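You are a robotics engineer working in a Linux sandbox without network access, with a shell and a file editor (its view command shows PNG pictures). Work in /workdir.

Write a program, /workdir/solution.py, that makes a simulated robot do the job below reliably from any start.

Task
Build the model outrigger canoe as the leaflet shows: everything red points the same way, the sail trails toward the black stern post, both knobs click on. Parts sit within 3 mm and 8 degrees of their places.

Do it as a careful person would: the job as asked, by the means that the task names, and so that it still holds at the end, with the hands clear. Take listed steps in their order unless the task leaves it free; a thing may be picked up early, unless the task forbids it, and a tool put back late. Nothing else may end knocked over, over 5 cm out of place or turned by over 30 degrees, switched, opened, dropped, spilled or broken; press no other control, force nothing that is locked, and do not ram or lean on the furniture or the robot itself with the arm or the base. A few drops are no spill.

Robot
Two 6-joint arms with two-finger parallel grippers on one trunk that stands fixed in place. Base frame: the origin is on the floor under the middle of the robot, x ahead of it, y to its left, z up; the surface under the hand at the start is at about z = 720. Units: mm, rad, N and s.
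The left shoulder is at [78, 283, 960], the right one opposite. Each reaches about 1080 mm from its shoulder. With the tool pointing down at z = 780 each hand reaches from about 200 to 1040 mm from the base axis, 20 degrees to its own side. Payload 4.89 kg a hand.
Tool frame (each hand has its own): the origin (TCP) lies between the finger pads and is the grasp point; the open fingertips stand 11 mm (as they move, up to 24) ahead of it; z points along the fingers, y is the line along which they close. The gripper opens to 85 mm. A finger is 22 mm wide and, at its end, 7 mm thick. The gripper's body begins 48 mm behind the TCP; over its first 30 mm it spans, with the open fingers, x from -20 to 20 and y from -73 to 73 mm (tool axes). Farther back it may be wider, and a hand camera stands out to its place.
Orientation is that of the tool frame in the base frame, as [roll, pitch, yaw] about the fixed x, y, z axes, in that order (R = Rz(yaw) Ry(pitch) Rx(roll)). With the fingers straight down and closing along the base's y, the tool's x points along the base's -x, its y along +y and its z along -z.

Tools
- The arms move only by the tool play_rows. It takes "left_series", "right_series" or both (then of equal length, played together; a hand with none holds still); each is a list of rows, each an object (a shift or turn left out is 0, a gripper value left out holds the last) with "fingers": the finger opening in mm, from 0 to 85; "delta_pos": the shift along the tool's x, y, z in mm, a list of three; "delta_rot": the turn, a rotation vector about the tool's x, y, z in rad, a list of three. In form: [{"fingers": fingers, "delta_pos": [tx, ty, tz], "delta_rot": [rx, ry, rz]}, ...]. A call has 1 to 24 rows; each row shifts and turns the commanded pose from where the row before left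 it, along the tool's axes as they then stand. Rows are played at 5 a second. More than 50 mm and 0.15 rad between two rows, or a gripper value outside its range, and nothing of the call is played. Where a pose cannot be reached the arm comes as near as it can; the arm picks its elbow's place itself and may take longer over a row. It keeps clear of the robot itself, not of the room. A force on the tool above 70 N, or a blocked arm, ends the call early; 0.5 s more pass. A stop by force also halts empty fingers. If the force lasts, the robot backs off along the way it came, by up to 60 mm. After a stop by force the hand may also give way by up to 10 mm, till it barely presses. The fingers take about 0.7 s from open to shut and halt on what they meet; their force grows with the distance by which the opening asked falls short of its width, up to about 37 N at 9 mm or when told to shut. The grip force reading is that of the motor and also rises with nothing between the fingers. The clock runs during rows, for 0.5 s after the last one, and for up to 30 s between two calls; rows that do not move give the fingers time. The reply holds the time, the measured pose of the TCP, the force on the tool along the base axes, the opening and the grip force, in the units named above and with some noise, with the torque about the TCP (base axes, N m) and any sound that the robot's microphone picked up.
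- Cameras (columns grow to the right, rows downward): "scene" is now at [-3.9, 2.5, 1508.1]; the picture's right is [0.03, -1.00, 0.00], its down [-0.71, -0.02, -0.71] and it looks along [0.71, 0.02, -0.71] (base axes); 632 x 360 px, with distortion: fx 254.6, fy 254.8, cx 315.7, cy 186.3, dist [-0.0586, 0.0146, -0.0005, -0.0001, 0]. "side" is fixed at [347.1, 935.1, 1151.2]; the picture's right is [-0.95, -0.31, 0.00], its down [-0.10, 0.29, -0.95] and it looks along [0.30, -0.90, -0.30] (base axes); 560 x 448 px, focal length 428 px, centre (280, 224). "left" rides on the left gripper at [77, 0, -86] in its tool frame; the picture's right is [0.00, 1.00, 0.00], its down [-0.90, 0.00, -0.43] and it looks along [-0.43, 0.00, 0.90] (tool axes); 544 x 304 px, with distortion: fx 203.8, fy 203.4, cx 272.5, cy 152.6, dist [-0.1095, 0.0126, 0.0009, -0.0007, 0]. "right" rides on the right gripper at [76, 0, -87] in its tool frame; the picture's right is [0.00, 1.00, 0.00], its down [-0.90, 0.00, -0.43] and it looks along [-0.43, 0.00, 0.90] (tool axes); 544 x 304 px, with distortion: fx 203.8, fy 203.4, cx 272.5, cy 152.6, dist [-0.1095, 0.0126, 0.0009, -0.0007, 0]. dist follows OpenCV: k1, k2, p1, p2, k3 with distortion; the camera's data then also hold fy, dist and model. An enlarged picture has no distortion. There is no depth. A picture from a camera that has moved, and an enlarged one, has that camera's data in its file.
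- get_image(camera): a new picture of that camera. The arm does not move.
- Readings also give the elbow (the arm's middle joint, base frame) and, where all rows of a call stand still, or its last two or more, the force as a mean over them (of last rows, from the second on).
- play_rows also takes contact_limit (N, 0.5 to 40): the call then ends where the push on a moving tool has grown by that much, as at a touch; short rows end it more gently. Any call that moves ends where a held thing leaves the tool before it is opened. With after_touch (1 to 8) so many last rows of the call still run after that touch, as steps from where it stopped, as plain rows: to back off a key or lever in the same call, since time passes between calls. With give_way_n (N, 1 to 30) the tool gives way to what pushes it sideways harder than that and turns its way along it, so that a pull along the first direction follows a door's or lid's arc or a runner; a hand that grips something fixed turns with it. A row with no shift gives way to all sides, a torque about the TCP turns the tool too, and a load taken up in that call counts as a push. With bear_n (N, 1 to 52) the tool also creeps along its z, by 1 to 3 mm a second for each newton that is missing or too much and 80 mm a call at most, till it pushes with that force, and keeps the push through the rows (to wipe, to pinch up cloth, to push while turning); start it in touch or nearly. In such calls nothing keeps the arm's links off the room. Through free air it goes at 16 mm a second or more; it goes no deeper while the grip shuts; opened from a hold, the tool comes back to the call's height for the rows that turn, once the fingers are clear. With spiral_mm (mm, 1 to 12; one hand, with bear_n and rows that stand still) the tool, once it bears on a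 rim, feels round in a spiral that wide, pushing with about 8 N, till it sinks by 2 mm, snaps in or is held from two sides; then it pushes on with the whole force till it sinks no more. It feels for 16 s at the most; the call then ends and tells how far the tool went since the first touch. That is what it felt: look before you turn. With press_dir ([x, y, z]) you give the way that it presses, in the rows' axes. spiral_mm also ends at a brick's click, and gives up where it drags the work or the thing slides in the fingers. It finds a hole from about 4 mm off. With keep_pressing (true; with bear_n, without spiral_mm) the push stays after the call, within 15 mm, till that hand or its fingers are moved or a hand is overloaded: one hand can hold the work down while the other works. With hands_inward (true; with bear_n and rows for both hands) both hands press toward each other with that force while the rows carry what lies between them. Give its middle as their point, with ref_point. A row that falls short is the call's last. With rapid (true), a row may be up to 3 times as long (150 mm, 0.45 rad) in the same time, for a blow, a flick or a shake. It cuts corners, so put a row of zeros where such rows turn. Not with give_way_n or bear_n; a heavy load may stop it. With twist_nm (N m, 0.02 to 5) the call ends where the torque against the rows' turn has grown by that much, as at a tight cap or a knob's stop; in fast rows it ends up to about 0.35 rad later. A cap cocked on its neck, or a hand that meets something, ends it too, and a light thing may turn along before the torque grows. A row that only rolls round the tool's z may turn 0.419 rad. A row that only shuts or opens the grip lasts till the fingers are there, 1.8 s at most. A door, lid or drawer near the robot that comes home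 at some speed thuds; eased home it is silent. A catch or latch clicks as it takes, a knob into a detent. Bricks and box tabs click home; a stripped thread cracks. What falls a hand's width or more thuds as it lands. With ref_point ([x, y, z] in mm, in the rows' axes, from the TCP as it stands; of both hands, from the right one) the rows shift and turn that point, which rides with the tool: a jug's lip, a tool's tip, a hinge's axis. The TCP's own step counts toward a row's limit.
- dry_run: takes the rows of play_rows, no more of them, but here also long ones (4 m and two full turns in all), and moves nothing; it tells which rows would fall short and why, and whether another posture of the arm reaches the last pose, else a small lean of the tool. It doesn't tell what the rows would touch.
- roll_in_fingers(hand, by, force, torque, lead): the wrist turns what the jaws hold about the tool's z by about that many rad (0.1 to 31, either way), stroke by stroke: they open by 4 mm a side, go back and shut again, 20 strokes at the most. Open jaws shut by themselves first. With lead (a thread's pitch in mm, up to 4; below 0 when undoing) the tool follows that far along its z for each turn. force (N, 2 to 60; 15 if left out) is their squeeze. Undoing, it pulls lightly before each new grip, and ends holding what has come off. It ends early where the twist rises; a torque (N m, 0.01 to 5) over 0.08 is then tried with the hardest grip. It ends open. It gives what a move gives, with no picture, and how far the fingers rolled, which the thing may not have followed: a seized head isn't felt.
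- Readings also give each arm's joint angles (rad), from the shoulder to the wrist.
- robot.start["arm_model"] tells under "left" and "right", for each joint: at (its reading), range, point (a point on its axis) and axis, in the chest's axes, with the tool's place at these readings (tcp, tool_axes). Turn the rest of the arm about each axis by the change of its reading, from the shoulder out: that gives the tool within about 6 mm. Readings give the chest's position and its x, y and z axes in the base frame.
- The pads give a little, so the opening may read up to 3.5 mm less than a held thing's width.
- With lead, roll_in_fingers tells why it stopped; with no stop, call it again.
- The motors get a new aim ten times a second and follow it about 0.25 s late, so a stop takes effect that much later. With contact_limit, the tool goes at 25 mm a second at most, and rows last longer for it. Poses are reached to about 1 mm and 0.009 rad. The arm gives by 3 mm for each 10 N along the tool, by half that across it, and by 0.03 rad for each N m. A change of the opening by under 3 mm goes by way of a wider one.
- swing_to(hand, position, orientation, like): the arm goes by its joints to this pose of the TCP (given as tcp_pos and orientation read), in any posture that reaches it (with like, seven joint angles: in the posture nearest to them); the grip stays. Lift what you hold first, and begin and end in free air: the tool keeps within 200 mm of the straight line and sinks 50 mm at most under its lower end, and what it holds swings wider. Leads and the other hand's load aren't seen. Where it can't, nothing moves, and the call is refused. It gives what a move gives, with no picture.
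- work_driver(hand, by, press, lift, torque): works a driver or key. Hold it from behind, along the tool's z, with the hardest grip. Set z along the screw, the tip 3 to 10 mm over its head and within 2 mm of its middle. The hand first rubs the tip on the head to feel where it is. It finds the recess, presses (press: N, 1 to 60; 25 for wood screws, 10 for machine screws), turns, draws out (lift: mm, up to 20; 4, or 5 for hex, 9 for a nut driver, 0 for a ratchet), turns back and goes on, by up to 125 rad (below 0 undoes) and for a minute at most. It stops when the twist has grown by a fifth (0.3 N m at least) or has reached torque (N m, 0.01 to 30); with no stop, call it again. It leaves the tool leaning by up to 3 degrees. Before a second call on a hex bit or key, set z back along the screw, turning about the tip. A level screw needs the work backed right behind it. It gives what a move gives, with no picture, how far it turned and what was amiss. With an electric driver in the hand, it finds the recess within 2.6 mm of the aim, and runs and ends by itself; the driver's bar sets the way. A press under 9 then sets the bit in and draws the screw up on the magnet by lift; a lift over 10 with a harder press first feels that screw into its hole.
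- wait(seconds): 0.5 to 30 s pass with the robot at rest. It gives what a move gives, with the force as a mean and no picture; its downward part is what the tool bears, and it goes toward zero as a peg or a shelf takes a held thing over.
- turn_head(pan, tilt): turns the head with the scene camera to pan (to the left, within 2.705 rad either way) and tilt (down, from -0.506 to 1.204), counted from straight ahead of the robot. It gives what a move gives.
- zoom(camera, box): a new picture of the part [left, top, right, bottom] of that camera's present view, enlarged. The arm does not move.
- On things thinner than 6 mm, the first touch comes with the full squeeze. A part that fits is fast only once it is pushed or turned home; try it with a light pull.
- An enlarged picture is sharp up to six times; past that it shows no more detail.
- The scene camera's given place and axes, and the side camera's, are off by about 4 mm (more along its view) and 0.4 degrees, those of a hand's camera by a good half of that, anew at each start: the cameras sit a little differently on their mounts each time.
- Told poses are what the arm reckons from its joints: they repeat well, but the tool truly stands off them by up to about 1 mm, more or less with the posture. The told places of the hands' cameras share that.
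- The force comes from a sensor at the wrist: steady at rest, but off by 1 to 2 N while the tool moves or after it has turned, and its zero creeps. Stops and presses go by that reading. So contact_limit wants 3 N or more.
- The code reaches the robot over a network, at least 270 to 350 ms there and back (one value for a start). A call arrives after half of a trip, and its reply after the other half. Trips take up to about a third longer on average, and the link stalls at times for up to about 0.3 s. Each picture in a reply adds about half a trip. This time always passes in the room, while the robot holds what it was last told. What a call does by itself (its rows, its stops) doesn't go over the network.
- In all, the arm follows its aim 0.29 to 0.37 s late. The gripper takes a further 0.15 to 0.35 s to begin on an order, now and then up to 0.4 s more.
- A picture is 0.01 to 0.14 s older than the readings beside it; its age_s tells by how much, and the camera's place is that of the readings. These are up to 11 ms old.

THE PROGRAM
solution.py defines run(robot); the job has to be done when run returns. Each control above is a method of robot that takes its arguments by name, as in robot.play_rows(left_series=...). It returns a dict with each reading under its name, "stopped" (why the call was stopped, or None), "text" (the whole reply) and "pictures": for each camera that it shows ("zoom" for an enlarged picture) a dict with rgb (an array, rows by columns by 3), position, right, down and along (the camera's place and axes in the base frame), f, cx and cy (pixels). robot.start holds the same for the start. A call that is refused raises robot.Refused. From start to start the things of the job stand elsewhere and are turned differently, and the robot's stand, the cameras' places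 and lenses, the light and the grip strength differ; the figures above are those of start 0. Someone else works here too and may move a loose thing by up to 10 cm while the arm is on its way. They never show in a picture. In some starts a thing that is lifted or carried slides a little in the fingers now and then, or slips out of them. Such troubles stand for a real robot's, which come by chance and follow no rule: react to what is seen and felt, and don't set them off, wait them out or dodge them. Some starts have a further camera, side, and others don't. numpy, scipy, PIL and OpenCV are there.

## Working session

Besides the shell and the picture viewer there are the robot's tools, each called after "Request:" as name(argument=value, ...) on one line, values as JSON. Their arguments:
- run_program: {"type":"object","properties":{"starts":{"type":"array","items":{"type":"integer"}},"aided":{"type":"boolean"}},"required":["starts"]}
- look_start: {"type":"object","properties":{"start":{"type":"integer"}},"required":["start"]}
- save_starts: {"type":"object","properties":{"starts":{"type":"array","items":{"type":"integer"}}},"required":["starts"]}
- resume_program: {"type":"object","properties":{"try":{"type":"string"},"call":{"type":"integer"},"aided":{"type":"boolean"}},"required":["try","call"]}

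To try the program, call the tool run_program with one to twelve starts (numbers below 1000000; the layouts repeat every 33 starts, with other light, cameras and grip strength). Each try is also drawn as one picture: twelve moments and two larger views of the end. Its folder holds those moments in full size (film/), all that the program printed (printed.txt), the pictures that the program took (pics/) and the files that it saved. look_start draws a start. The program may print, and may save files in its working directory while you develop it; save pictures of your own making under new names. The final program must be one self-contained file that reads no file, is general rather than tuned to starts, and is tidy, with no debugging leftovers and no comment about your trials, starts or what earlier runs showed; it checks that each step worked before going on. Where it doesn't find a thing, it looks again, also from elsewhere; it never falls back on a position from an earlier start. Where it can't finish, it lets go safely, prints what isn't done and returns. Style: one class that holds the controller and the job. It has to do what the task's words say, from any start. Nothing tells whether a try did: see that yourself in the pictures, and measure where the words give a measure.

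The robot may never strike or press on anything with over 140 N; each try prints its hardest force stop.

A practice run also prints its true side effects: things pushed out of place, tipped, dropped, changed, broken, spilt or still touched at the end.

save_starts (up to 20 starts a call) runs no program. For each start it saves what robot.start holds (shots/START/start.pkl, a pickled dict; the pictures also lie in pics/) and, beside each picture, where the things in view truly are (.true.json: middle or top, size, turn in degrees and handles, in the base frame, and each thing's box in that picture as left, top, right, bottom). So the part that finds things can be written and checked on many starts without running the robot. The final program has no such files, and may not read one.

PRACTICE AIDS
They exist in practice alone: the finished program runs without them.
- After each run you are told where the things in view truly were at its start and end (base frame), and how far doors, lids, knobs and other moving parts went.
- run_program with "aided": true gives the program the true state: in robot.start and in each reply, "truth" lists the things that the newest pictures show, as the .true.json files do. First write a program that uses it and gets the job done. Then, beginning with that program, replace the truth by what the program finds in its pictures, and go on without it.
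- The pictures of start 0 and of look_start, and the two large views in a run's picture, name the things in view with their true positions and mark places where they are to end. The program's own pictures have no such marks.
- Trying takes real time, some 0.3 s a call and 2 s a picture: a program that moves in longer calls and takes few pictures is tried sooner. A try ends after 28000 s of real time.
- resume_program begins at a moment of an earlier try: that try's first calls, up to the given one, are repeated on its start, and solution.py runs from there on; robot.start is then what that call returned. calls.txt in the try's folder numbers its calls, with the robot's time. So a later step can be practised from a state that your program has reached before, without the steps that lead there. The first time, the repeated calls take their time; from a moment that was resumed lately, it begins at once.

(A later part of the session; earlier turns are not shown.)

Request:
run_program(starts=[20,21,22,23,24,25,26,27,28,29,30,31])

```text
start 20: the program ran to its end; ended at 699 s after 300 calls; force stops 0; side effects: none; picture: runs/022_start20/film.png
truly, at the start (base frame, mm): outrigger float middle [954.0, -354.0, 731.0], turned -1.0 degrees; strut middle [927.0, 170.0, 743.0], turned -126.0 degrees; boom middle [645.0, -228.0, 725.0], turned 89.0 degrees; strut middle [637.0, 349.0, 743.0], turned 176.0 degrees; boom middle [811.0, -284.0, 725.0], turned -89.0 degrees; canoe seat middle [969.0, -252.0, 724.0], turned 37.0 degrees; prow board middle [601.0, 200.0, 726.0], turned 36.0 degrees; stern post middle [853.0, 349.0, 779.0], turned -91.0 degrees; mast middle [743.0, 365.0, 777.0], turned -91.0 degrees; sail middle [913.0, 366.0,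 855.0], turned -91.0 degrees; boom knob middle [667.0, -301.0, 728.0], turned 56.0 degrees; parts block middle [803.0, 365.0, 746.0], turned -91.0 degrees
truly, at the end (base frame, mm): outrigger float middle [719.0, 0.0, 755.0], turned -90.0 degrees; strut middle [719.0, 91.0, 777.0], turned 131.0 degrees; boom middle [777.0, 90.0, 793.0], turned 90.0 degrees; strut middle [720.0, -50.0, 777.0], turned 144.0 degrees; boom middle [777.0, -50.0, 793.0], turned -90.0 degrees; canoe seat middle [834.0, 45.0, 792.0], turned 90.0 degrees; prow board middle [834.0, -154.0, 798.0], turned -90.0 degrees; stern post middle [835.0, 185.0, 825.0], turned -90.0 degrees; mast middle [834.0, -4.0, 817.0], turned -135.0 degrees; sail middle [835.0, 47.0, 947.0], turned -91.0 degrees; boom knob middle [835.0, -50.0, 807.0], turned 179.0 degrees; boom knob middle [835.0, 90.0, 807.0], turned 113.0 degrees; pink coral middle [709.0, -523.0, 753.0], turned -90.0 degrees; ballast weight middle [690.0, -615.0, 728.0], turned -90.0 degrees; green coral middle [709.0, -467.0, 749.0], turned -90.0 degrees; yellow coral middle [763.0, -523.0, 761.0], turned -40.0 degrees
the canoe is built

start 21: the program ran to its end; ended at 932 s after 389 calls; force stops 0; side effects: none; picture: runs/022_start21/film.png
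truly, at the start (base frame, mm): outrigger float middle [728.0, -301.0, 731.0], turned 5.0 degrees; strut middle [824.0, 294.0, 743.0], turned 82.0 degrees; boom middle [544.0, -169.0, 725.0], turned -83.0 degrees; strut middle [610.0, 89.0, 743.0], turned -86.0 degrees; boom middle [873.0, -210.0, 725.0], turned 122.0 degrees; canoe seat middle [1061.0, -232.0, 724.0], turned 112.0 degrees; prow board middle [883.0, 192.0, 726.0], turned 82.0 degrees; stern post middle [855.0, 385.0, 779.0], turned -94.0 degrees; mast middle [746.0, 408.0, 777.0], turned -94.0 degrees; sail middle [916.0, 398.0, 855.0], turned -94.0 degrees; boom knob middle [781.0, -362.0, 728.0], turned 36.0 degrees; boom knob middle [921.0, -330.0, 728.0], turned -129.0 degrees; parts block middle [806.0, 403.0, 746.0], turned -94.0 degrees; green coral middle [659.0, -417.0, 749.0], turned -90.0 degrees; purple coral middle [713.0, -418.0, 757.0], turned -90.0 degrees
truly, at the end (base frame, mm): outrigger float middle [670.0, 50.0, 755.0], turned -90.0 degrees; strut middle [670.0, 141.0, 777.0], turned 86.0 degrees; boom middle [728.0, 140.0, 793.0], turned -90.0 degrees; strut middle [670.0, 0.0, 777.0], turned -101.0 degrees; boom middle [727.0, 0.0, 793.0], turned 90.0 degrees; canoe seat middle [785.0, 96.0, 792.0], turned 90.0 degrees; prow board middle [785.0, -104.0, 798.0], turned -90.0 degrees; stern post middle [785.0, 234.0, 825.0], turned -90.0 degrees; mast middle [785.0, 46.0, 817.0], turned -135.0 degrees; sail middle [786.0, 97.0, 947.0], turned -90.0 degrees; boom knob middle [785.0, 0.0, 807.0], turned 130.0 degrees; boom knob middle [785.0, 140.0, 807.0], turned -115.0 degrees; ballast weight middle [640.0, -565.0, 728.0], turned -90.0 degrees; pink coral middle [659.0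, -473.0, 753.0], turned -90.0 degrees; green coral middle [659.0, -417.0, 749.0], turned -90.0 degrees; yellow coral middle [713.0, -473.0, 761.0], turned -40.0 degrees
the right hand was stopped in row 14 (right hand): the held thing left the tool; the commanded pose is now the measured one
the seat has slipped
the sail is not in its place
the canoe is built

start 22: the program ran to its end; ended at 757 s after 313 calls; force stops 0; side effects: none; picture: runs/022_start22/film.png
truly, at the start (base frame, mm): outrigger float middle [597.0, -266.0, 731.0], turned 14.0 degrees; strut middle [444.0, 470.0, 743.0], turned -69.0 degrees; boom middle [730.0, -121.0, 725.0], turned -110.0 degrees; strut middle [766.0, 348.0, 727.0], turned 21.0 degrees; boom middle [657.0, -182.0, 725.0], turned -93.0 degrees; canoe seat middle [892.0, -225.0, 724.0], turned 167.0 degrees; prow board middle [524.0, 373.0, 726.0], turned -42.0 degrees; stern post middle [800.0, 446.0, 779.0], turned -73.0 degrees; mast middle [690.0, 429.0, 777.0], turned -73.0 degrees; sail middle [852.0, 481.0, 855.0], turned -73.0 degrees; boom knob middle [618.0, -124.0, 728.0], turned 41.0 degrees; boom knob middle [821.0, -5.0, 728.0], turned 156.0 degrees; canoe hull middle [685.0, 120.0, 764.0], turned -90.0 degrees; parts block middle [748.0, 446.0, 746.0], turned -73.0 degrees; green coral middle [609.0, -367.0, 749.0], turned -90.0 degrees
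truly, at the end (base frame, mm): outrigger float middle [620.0, 100.0, 755.0], turned -90.0 degrees; strut middle [620.0, 50.0, 777.0], turned -113.0 degrees; boom middle [678.0, 50.0, 793.0], turned -90.0 degrees; strut middle [621.0, 191.0, 777.0], turned 135.0 degrees; boom middle [678.0, 190.0, 793.0], turned -90.0 degrees; canoe seat middle [735.0, 146.0, 792.0], turned -90.0 degrees; prow board middle [736.0, -54.0, 798.0], turned -90.0 degrees; stern post middle [735.0, 286.0, 825.0], turned -90.0 degrees; mast middle [735.0, 97.0, 817.0], turned -105.0 degrees; sail middle [735.0, 147.0, 947.0], turned -91.0 degrees; boom knob middle [735.0, 190.0, 807.0], turned 158.0 degrees; boom knob middle [735.0, 50.0, 807.0], turned 169.0 degrees; ballast weight middle [590.0, -515.0, 728.0], turned -90.0 degrees; pink coral middle [609.0, -423.0, 753.0], turned -90.0 degrees; top knob middle [690.0, -515.0, 737.0], turned -90.0 degrees; yellow coral middle [663.0, -423.0, 761.0], turned -40.0 degrees
the fingers did not get hold of the boom
the canoe is built

start 23: the program ran to its end; ended at 782 s after 341 calls; force stops 0; side effects: none; picture: runs/022_start23/film.png
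truly, at the start (base frame, mm): outrigger float middle [787.0, -430.0, 731.0], turned -177.0 degrees; strut middle [674.0, 277.0, 743.0], turned 179.0 degrees; boom middle [765.0, -259.0, 725.0], turned -91.0 degrees; strut middle [812.0, 411.0, 743.0], turned -174.0 degrees; boom middle [591.0, -223.0, 725.0], turned 88.0 degrees; canoe seat middle [987.0, -427.0, 724.0], turned 84.0 degrees; prow board middle [602.0, 221.0, 726.0], turned -56.0 degrees; stern post middle [868.0, 250.0, 779.0], turned -96.0 degrees; mast middle [761.0, 277.0, 777.0], turned -96.0 degrees; sail middle [930.0, 262.0, 855.0], turned -96.0 degrees; boom knob middle [932.0, -197.0, 728.0], turned 124.0 degrees; parts block middle [820.0, 270.0, 746.0], turned -96.0 degrees; canoe hull middle [785.0, -30.0, 764.0], turned -90.0 degrees
truly, at the end (base frame, mm): outrigger float middle [720.0, -50.0, 755.0], turned -90.0 degrees; strut middle [721.0, 40.0, 777.0], turned 88.0 degrees; boom middle [777.0, -101.0, 793.0], turned -90.0 degrees; strut middle [720.0, -100.0, 777.0], turned 156.0 degrees; boom middle [778.0, 39.0, 793.0], turned 90.0 degrees; canoe seat middle [835.0, -5.0, 792.0], turned 90.0 degrees; prow board middle [834.0, -205.0, 798.0], turned -90.0 degrees; stern post middle [835.0, 134.0, 825.0], turned -90.0 degrees; mast middle [835.0, -54.0, 817.0], turned -136.0 degrees; sail middle [832.0, -3.0, 947.0], turned -88.0 degrees; boom knob middle [835.0, -101.0, 807.0], turned -120.0 degrees; boom knob middle [835.0, 39.0, 807.0], turned 88.0 degrees; pink coral middle [709.0, -573.0, 753.0], turned -90.0 degrees; green coral middle [709.0, -517.0, 749.0], turned -90.0 degrees; ballast weight middle [690.0, -665.0, 728.0], turned -90.0 degrees; yellow coral middle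 [763.0, -573.0, 761.0], turned -40.0 degrees
the canoe is built

start 24: the program ran to its end; ended at 631 s after 290 calls; force stops 0; side effects: none; picture: runs/022_start24/film.png
truly, at the start (base frame, mm): outrigger float middle [685.0, -350.0, 731.0], turned 3.0 degrees; strut middle [414.0, 285.0, 743.0], turned 98.0 degrees; boom middle [561.0, -182.0, 725.0], turned 165.0 degrees; strut middle [727.0, 468.0, 743.0], turned 113.0 degrees; boom middle [692.0, -247.0, 725.0], turned -83.0 degrees; canoe seat middle [959.0, -284.0, 724.0], turned 122.0 degrees; prow board middle [491.0, 219.0, 726.0], turned -81.0 degrees; stern post middle [806.0, 293.0, 779.0], turned -96.0 degrees; mast middle [699.0, 320.0, 777.0], turned -96.0 degrees; sail middle [868.0, 304.0, 855.0], turned -96.0 degrees; boom knob middle [887.0, -182.0, 728.0], turned 22.0 degrees; boom knob middle [866.0, -341.0, 728.0], turned -63.0 degrees
truly, at the end (base frame, mm): outrigger float middle [670.0, 0.0, 755.0], turned -90.0 degrees; strut middle [670.0, 90.0, 777.0], turned -161.0 degrees; boom middle [727.0, 90.0, 793.0], turned 90.0 degrees; strut middle [670.0, -50.0, 777.0], turned 70.0 degrees; boom middle [728.0, -50.0, 793.0], turned -90.0 degrees; canoe seat middle [785.0, 46.0, 792.0], turned 90.0 degrees; prow board middle [785.0, -155.0, 798.0], turned -90.0 degrees; stern post middle [785.0, 185.0, 825.0], turned -90.0 degrees; mast middle [785.0, -5.0, 817.0], turned -119.0 degrees; sail middle [784.0, 45.0, 948.0], turned -90.0 degrees; boom knob middle [785.0, -50.0, 807.0], turned 33.0 degrees; boom knob middle [785.0, 90.0, 807.0], turned -133.0 degrees; pink coral middle [659.0, -523.0, 753.0], turned -90.0 degrees; ballast weight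 middle [640.0, -615.0, 728.0], turned -90.0 degrees; green coral middle [659.0, -467.0, 749.0], turned -90.0 degrees; yellow coral middle [713.0, -523.0, 761.0], turned -40.0 degrees
the canoe is built

start 25: the program ran to its end; ended at 895 s after 386 calls; force stops 0; side effects: none; picture: runs/022_start25/film.png
truly, at the start (base frame, mm): outrigger float middle [940.0, -335.0, 731.0], turned 6.0 degrees; strut middle [803.0, 277.0, 743.0], turned -175.0 degrees; boom middle [592.0, -101.0, 725.0], turned -30.0 degrees; strut middle [597.0, 388.0, 743.0], turned -67.0 degrees; boom middle [690.0, -280.0, 725.0], turned 72.0 degrees; canoe seat middle [1004.0, -257.0, 724.0], turned -27.0 degrees; prow board middle [645.0, 199.0, 726.0], turned 154.0 degrees; stern post middle [852.0, 357.0, 779.0], turned -90.0 degrees; mast middle [742.0, 372.0, 777.0], turned -90.0 degrees; sail middle [912.0, 375.0, 855.0], turned -90.0 degrees; boom knob middle [760.0, -213.0, 728.0], turned 71.0 degrees; boom knob middle [724.0, -395.0, 728.0], turned 36.0 degrees; parts block middle [802.0, 372.0, 746.0], turned -90.0 degrees; canoe hull middle [785.0, 20.0, 764.0], turned -90.0 degrees
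truly, at the end (base frame, mm): outrigger float middle [720.0, 0.0, 755.0], turned -90.0 degrees; strut middle [720.0, 90.0, 777.0], turned -172.0 degrees; boom middle [777.0, 89.0, 793.0], turned 90.0 degrees; strut middle [720.0, -49.0, 777.0], turned -83.0 degrees; boom middle [777.0, -50.0, 793.0], turned 90.0 degrees; canoe seat middle [835.0, 45.0, 792.0], turned -90.0 degrees; prow board middle [834.0, -154.0, 798.0], turned -90.0 degrees; stern post middle [835.0, 185.0, 825.0], turned -89.0 degrees; mast middle [834.0, -4.0, 817.0], turned -135.0 degrees; sail middle [835.0, 47.0, 947.0], turned -92.0 degrees; boom knob middle [835.0, 89.0, 807.0], turned 57.0 degrees; boom knob middle [834.0, -51.0, 807.0], turned 102.0 degrees; pink coral middle [709.0, -523.0, 753.0], turned -90.0 degrees; ballast weight middle [690.0, -615.0, 728.0], turned -90.0 degrees; green coral middle [709.0, -467.0, 749.0], turned -90.0 degrees; yellow coral middle [763.0, -523.0, 761.0], turned -40.0 degrees
the fingers did not get hold of the seat
the canoe is built

start 26: the program ran to its end; ended at 1089 s after 452 calls; force stops 0; side effects: none; picture: runs/022_start26/film.png
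truly, at the start (base frame, mm): outrigger float middle [602.0, -392.0, 731.0], turned -178.0 degrees; strut middle [913.0, 84.0, 743.0], turned -118.0 degrees; boom middle [944.0, -457.0, 725.0], turned -5.0 degrees; strut middle [924.0, 148.0, 743.0], turned 37.0 degrees; boom middle [581.0, -248.0, 725.0], turned 167.0 degrees; canoe seat middle [927.0, -214.0, 724.0], turned -78.0 degrees; prow board middle [1063.0, 193.0, 726.0], turned -123.0 degrees; stern post middle [767.0, 242.0, 779.0], turned -91.0 degrees; mast middle [657.0, 259.0, 777.0], turned -91.0 degrees; sail middle [827.0, 259.0, 855.0], turned -91.0 degrees; boom knob middle [833.0, -426.0, 728.0], turned -24.0 degrees; boom knob middle [760.0, -302.0, 728.0], turned 126.0 degrees; canoe hull middle [785.0, -80.0, 764.0], turned -90.0 degrees; parts block middle [717.0, 258.0, 746.0], turned -91.0 degrees
truly, at the end (base frame, mm): outrigger float middle [720.0, -100.0, 755.0], turned -90.0 degrees; strut middle [720.0, -10.0, 777.0], turned 152.0 degrees; boom middle [777.0, -150.0, 793.0], turned 90.0 degrees; strut middle [720.0, -150.0, 777.0], turned 12.0 degrees; boom middle [778.0, -10.0, 793.0], turned 90.0 degrees; canoe seat middle [835.0, -54.0, 792.0], turned -90.0 degrees; prow board middle [835.0, -254.0, 798.0], turned -90.0 degrees; stern post middle [835.0, 85.0, 825.0], turned -90.0 degrees; mast middle [835.0, -104.0, 817.0], turned -112.0 degrees; sail middle [834.0, -54.0, 948.0], turned -90.0 degrees; boom knob middle [835.0, -150.0, 807.0], turned 2.0 degrees; boom knob middle [835.0, -10.0, 807.0], turned 49.0 degrees; pink coral middle [709.0, -623.0, 753.0], turned -90.0 degrees; green coral middle [709.0, -567.0, 749.0], turned -90.0 degrees; ballast weight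 middle [690.0, -715.0, 728.0], turned -90.0 degrees; yellow coral middle [763.0, -623.0, 761.0], turned -40.0 degrees
the right hand fell short
the mast does not go home
the canoe is built

start 27: the program ran to its end; ended at 697 s after 302 calls; force stops 0; side effects: none; picture: runs/022_start27/film.png
truly, at the start (base frame, mm): outrigger float middle [850.0, -405.0, 731.0], turned 0.0 degrees; strut middle [701.0, 112.0, 743.0], turned -117.0 degrees; boom middle [625.0, -101.0, 725.0], turned -10.0 degrees; strut middle [977.0, 173.0, 743.0], turned -60.0 degrees; boom middle [834.0, -336.0, 725.0], turned 65.0 degrees; canoe seat middle [802.0, -261.0, 724.0], turned -94.0 degrees; prow board middle [611.0, 111.0, 726.0], turned -84.0 degrees; stern post middle [868.0, 312.0, 779.0], turned -92.0 degrees; mast middle [758.0, 330.0, 777.0], turned -92.0 degrees; sail middle [928.0, 328.0, 855.0], turned -92.0 degrees; boom knob middle [933.0, -452.0, 728.0], turned 160.0 degrees; boom knob middle [969.0, -209.0, 728.0], turned -179.0 degrees
truly, at the end (base frame, mm): outrigger float middle [770.0, -50.0, 755.0], turned -90.0 degrees; strut middle [769.0, -99.0, 777.0], turned -136.0 degrees; boom middle [828.0, 40.0, 793.0], turned 90.0 degrees; strut middle [771.0, 40.0, 777.0], turned -138.0 degrees; boom middle [827.0, -100.0, 793.0], turned 90.0 degrees; canoe seat middle [885.0, -4.0, 792.0], turned -90.0 degrees; prow board middle [885.0, -204.0, 798.0], turned -90.0 degrees; stern post middle [885.0, 135.0, 825.0], turned -91.0 degrees; mast middle [885.0, -54.0, 817.0], turned -166.0 degrees; sail middle [885.0, -3.0, 947.0], turned -90.0 degrees; boom knob middle [885.0, 40.0, 807.0], turned -135.0 degrees; boom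 knob middle [885.0, -100.0, 807.0], turned 169.0 degrees; pink coral middle [759.0, -573.0, 753.0], turned -90.0 degrees; green coral middle [759.0, -517.0, 749.0], turned -90.0 degrees; ballast weight middle [740.0, -665.0, 728.0], turned -90.0 degrees; yellow coral middle [813.0, -573.0, 761.0], turned -40.0 degrees
the canoe is built

start 28: the program ran to its end; ended at 565 s after 263 calls; force stops 0; side effects: none; picture: runs/022_start28/film.png
truly, at the start (base frame, mm): outrigger float middle [820.0, -711.0, 731.0], turned -2.0 degrees; strut middle [607.0, -106.0, 727.0], turned 10.0 degrees; boom middle [673.0, -593.0, 725.0], turned -87.0 degrees; strut middle [968.0, -46.0, 743.0], turned -69.0 degrees; boom middle [617.0, -671.0, 725.0], turned -90.0 degrees; canoe seat middle [836.0, -604.0, 724.0], turned 167.0 degrees; prow board middle [470.0, -232.0, 726.0], turned 157.0 degrees; stern post middle [774.0, 2.0, 779.0], turned -81.0 degrees; mast middle [663.0, 1.0, 777.0], turned -81.0 degrees; sail middle [831.0, 29.0, 855.0], turned -81.0 degrees; boom knob middle [577.0, -442.0, 728.0], turned -109.0 degrees; boom knob middle [739.0, -549.0, 728.0], turned 48.0 degrees; parts block middle [722.0, 10.0, 746.0], turned -81.0 degrees; canoe hull middle [735.0, -330.0, 764.0], turned -90.0 degrees; green coral middle [659.0, -817.0, 749.0], turned -90.0 degrees; purple coral middle [713.0, -818.0, 757.0], turned -90.0 degrees
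truly, at the end (base frame, mm): outrigger float middle [670.0, -350.0, 755.0], turned -90.0 degrees; strut middle [670.0, -259.0, 777.0], turned -14.0 degrees; boom middle [727.0, -399.0, 793.0], turned -90.0 degrees; strut middle [669.0, -400.0, 777.0], turned -168.0 degrees; boom middle [727.0, -259.0, 793.0], turned 90.0 degrees; canoe seat middle [785.0, -304.0, 792.0], turned -90.0 degrees; prow board middle [785.0, -504.0, 798.0], turned -90.0 degrees; stern post middle [785.0, -165.0, 825.0], turned -89.0 degrees; mast middle [785.0, -354.0, 817.0], turned -104.0 degrees; sail middle [787.0, -303.0, 947.0], turned -92.0 degrees; boom knob middle [785.0, -400.0, 807.0], turned -98.0 degrees; boom knob middle [785.0, -260.0, 807.0], turned 48.0 degrees; green coral middle [659.0, -817.0, 749.0], turned -90.0 degrees; purple coral middle [713.0, -818.0, 757.0], turned -90.0 degrees; pink coral middle [659.0, -873.0, 753.0], turned -90.0 degrees; pink coral middle [767.0, -817.0, 753.0], turned -40.0 degrees
the canoe is built

start 29: the program ran to its end; ended at 656 s after 289 calls; force stops 0; side effects: none; picture: runs/022_start29/film.png
truly, at the start (base frame, mm): outrigger float middle [750.0, -455.0, 731.0], turned 0.0 degrees; strut middle [664.0, 360.0, 743.0], turned 1.0 degrees; boom middle [722.0, -336.0, 725.0], turned -92.0 degrees; strut middle [1019.0, 170.0, 743.0], turned 128.0 degrees; boom middle [554.0, -350.0, 725.0], turned 114.0 degrees; canoe seat middle [894.0, -346.0, 724.0], turned -170.0 degrees; prow board middle [737.0, 138.0, 726.0], turned 172.0 degrees; stern post middle [795.0, 220.0, 779.0], turned -90.0 degrees; mast middle [685.0, 235.0, 777.0], turned -90.0 degrees; sail middle [855.0, 238.0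, 855.0], turned -90.0 degrees; boom knob middle [883.0, -205.0, 728.0], turned 129.0 degrees; boom knob middle [766.0, -383.0, 728.0], turned -74.0 degrees; green coral middle [659.0, -567.0, 749.0], turned -90.0 degrees; parts block middle [745.0, 235.0, 746.0], turned -90.0 degrees; purple coral middle [713.0, -568.0, 757.0], turned -90.0 degrees; canoe hull middle [735.0, -80.0, 764.0], turned -90.0 degrees
truly, at the end (base frame, mm): outrigger float middle [670.0, -100.0, 755.0], turned -90.0 degrees; strut middle [670.0, -150.0, 777.0], turned -41.0 degrees; boom middle [728.0, -10.0, 793.0], turned -90.0 degrees; strut middle [671.0, -10.0, 777.0], turned 107.0 degrees; boom middle [727.0, -149.0, 793.0], turned 90.0 degrees; canoe seat middle [786.0, -54.0, 792.0], turned -90.0 degrees; prow board middle [785.0, -254.0, 798.0], turned -90.0 degrees; stern post middle [786.0, 85.0, 825.0], turned -90.0 degrees; mast middle [785.0, -104.0, 817.0], turned -135.0 degrees; sail middle [782.0, -53.0, 947.0], turned -90.0 degrees; boom knob middle [785.0, -150.0, 807.0], turned 149.0 degrees; boom knob middle [785.0, -10.0, 807.0], turned -114.0 degrees; pink coral middle [659.0, -623.0, 753.0], turned -90.0 degrees; green coral middle [659.0, -567.0, 749.0], turned -90.0 degrees; yellow coral middle [713.0, -623.0, 761.0], turned -40.0 degrees; ballast weight middle [640.0, -715.0, 728.0], turned -90.0 degrees
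the canoe is built

start 30: the program ran to its end; ended at 844 s after 338 calls; force stops 0; side effects: none; picture: runs/022_start30/film.png
truly, at the start (base frame, mm): outrigger float middle [565.0, -409.0, 731.0], turned -167.0 degrees; strut middle [801.0, 398.0, 743.0], turned 0.0 degrees; boom middle [468.0, -205.0, 725.0], turned -32.0 degrees; strut middle [520.0, 391.0, 743.0], turned -99.0 degrees; boom middle [658.0, -325.0, 725.0], turned -91.0 degrees; canoe seat middle [1000.0, -314.0, 724.0], turned 96.0 degrees; prow board middle [947.0, 239.0, 726.0], turned -172.0 degrees; stern post middle [733.0, 241.0, 779.0], turned -89.0 degrees; mast middle [623.0, 254.0, 777.0], turned -89.0 degrees; sail middle [793.0, 260.0, 855.0], turned -89.0 degrees; boom knob middle [842.0, -424.0, 728.0], turned 120.0 degrees; boom knob middle [800.0, -274.0, 728.0], turned 103.0 degrees; parts block middle [683.0, 255.0, 746.0], turned -89.0 degrees; canoe hull middle [685.0, -30.0, 764.0], turned -90.0 degrees
truly, at the end (base frame, mm): outrigger float middle [621.0, -50.0, 755.0], turned -90.0 degrees; strut middle [621.0, -100.0, 777.0], turned -42.0 degrees; boom middle [678.0, 40.0, 793.0], turned -90.0 degrees; strut middle [621.0, 41.0, 777.0], turned -13.0 degrees; boom middle [678.0, -100.0, 793.0], turned -90.0 degrees; canoe seat middle [736.0, -4.0, 792.0], turned 90.0 degrees; prow board middle [735.0, -204.0, 798.0], turned -90.0 degrees; stern post middle [736.0, 135.0, 825.0], turned -91.0 degrees; mast middle [735.0, -54.0, 817.0], turned -105.0 degrees; sail middle [735.0, -3.0, 947.0], turned -89.0 degrees; boom knob middle [735.0, -100.0, 807.0], turned -162.0 degrees; boom knob middle [736.0, 40.0, 807.0], turned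 66.0 degrees; pink coral middle [609.0, -573.0, 753.0], turned -90.0 degrees; green coral middle [609.0, -517.0, 749.0], turned -90.0 degrees; ballast weight middle [590.0, -665.0, 728.0], turned -90.0 degrees; yellow coral middle [663.0, -573.0, 761.0], turned -40.0 degrees
the right hand was stopped in row 10 (right hand): the held thing left the tool; the commanded pose is now the measured one
the float has slipped
the canoe is built

start 31: the program ran to its end; ended at 4178 s after 1368 calls; force stops 0; side effects: none; picture: runs/022_start31/film.png
truly, at the start (base frame, mm): outrigger float middle [701.0, -259.0, 731.0], turned 173.0 degrees; strut middle [1002.0, 381.0, 743.0], turned -156.0 degrees; boom middle [588.0, -180.0, 725.0], turned -95.0 degrees; strut middle [820.0, 299.0, 743.0], turned -163.0 degrees; boom middle [817.0, 3.0, 725.0], turned -169.0 degrees; canoe seat middle [827.0, -120.0, 724.0], turned 108.0 degrees; prow board middle [458.0, 362.0, 726.0], turned -139.0 degrees; stern post middle [796.0, 430.0, 779.0], turned -89.0 degrees; mast middle [685.0, 442.0, 777.0], turned -89.0 degrees; sail middle [855.0, 449.0, 855.0], turned -89.0 degrees; boom knob middle [587.0, -117.0, 728.0], turned -25.0 degrees; boom knob middle [899.0, -167.0, 728.0], turned 23.0 degrees; parts block middle [745.0, 444.0, 746.0], turned -89.0 degrees; canoe hull middle [685.0, 120.0, 764.0], turned -90.0 degrees; green coral middle [609.0, -367.0, 749.0], turned -90.0 degrees; purple coral middle [663.0, -368.0, 757.0], turned -90.0 degrees
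truly, at the end (base frame, mm): outrigger float middle [616.0, 106.0, 755.0], turned -90.0 degrees; strut middle [615.0, 196.0, 777.0], turned -172.0 degrees; boom middle [673.0, 196.0, 793.0], turned -90.0 degrees; strut middle [616.0, 56.0, 777.0], turned 169.0 degrees; boom middle [674.0, 56.0, 793.0], turned 90.0 degrees; canoe seat middle [730.0, 152.0, 792.0], turned 90.0 degrees; prow board middle [732.0, -47.0, 798.0], turned -89.0 degrees; stern post middle [730.0, 291.0, 825.0], turned -90.0 degrees; mast middle [731.0, 100.0, 816.0], turned -135.0 degrees; sail middle [799.0, 128.0, 732.0], turned -180.0 degrees; boom knob middle [730.0, 197.0, 807.0], turned 76.0 degrees; boom knob middle [731.0, 57.0, 807.0], turned -84.0 degrees; ballast weight middle [590.0, -515.0, 728.0], turned -90.0 degrees; pink coral middle [609.0, -423.0, 753.0], turned -90.0 degrees; top knob middle [690.0, -515.0, 737.0], turned -90.0 degrees; yellow coral middle [663.0, -423.0, 761.0], turned -40.0 degrees
the sail is not in its place
no grip reaches the sail
no grip reaches the sail
no grip reaches the sail
no grip reaches the sail
no grip reaches the sail
not built in: sail
```

```bash
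cd /workdir && ls runs | tail -15 && ls runs/022_start31 && cat runs/022_start31/printed.txt && wc -l src/*.py solution.py
```

```text
019_start99
020_start109
021_start107
022_start20
022_start21
022_start22
022_start23
022_start24
022_start25
022_start26
022_start27
022_start28
022_start29
022_start30
022_start31
calls.txt
film
film.png
pics
printed.txt
solution.py
the sail is not in its place
no grip reaches the sail
no grip reaches the sail
no grip reaches the sail
no grip reaches the sail
no grip reaches the sail
not built in: sail
   525 src/00_head.py
   183 src/10_robot.py
   169 src/20_vision.py
   397 src/21_find.py
   104 src/22_examine.py
   642 src/30_job.py
  2012 solution.py
  4032 total
```

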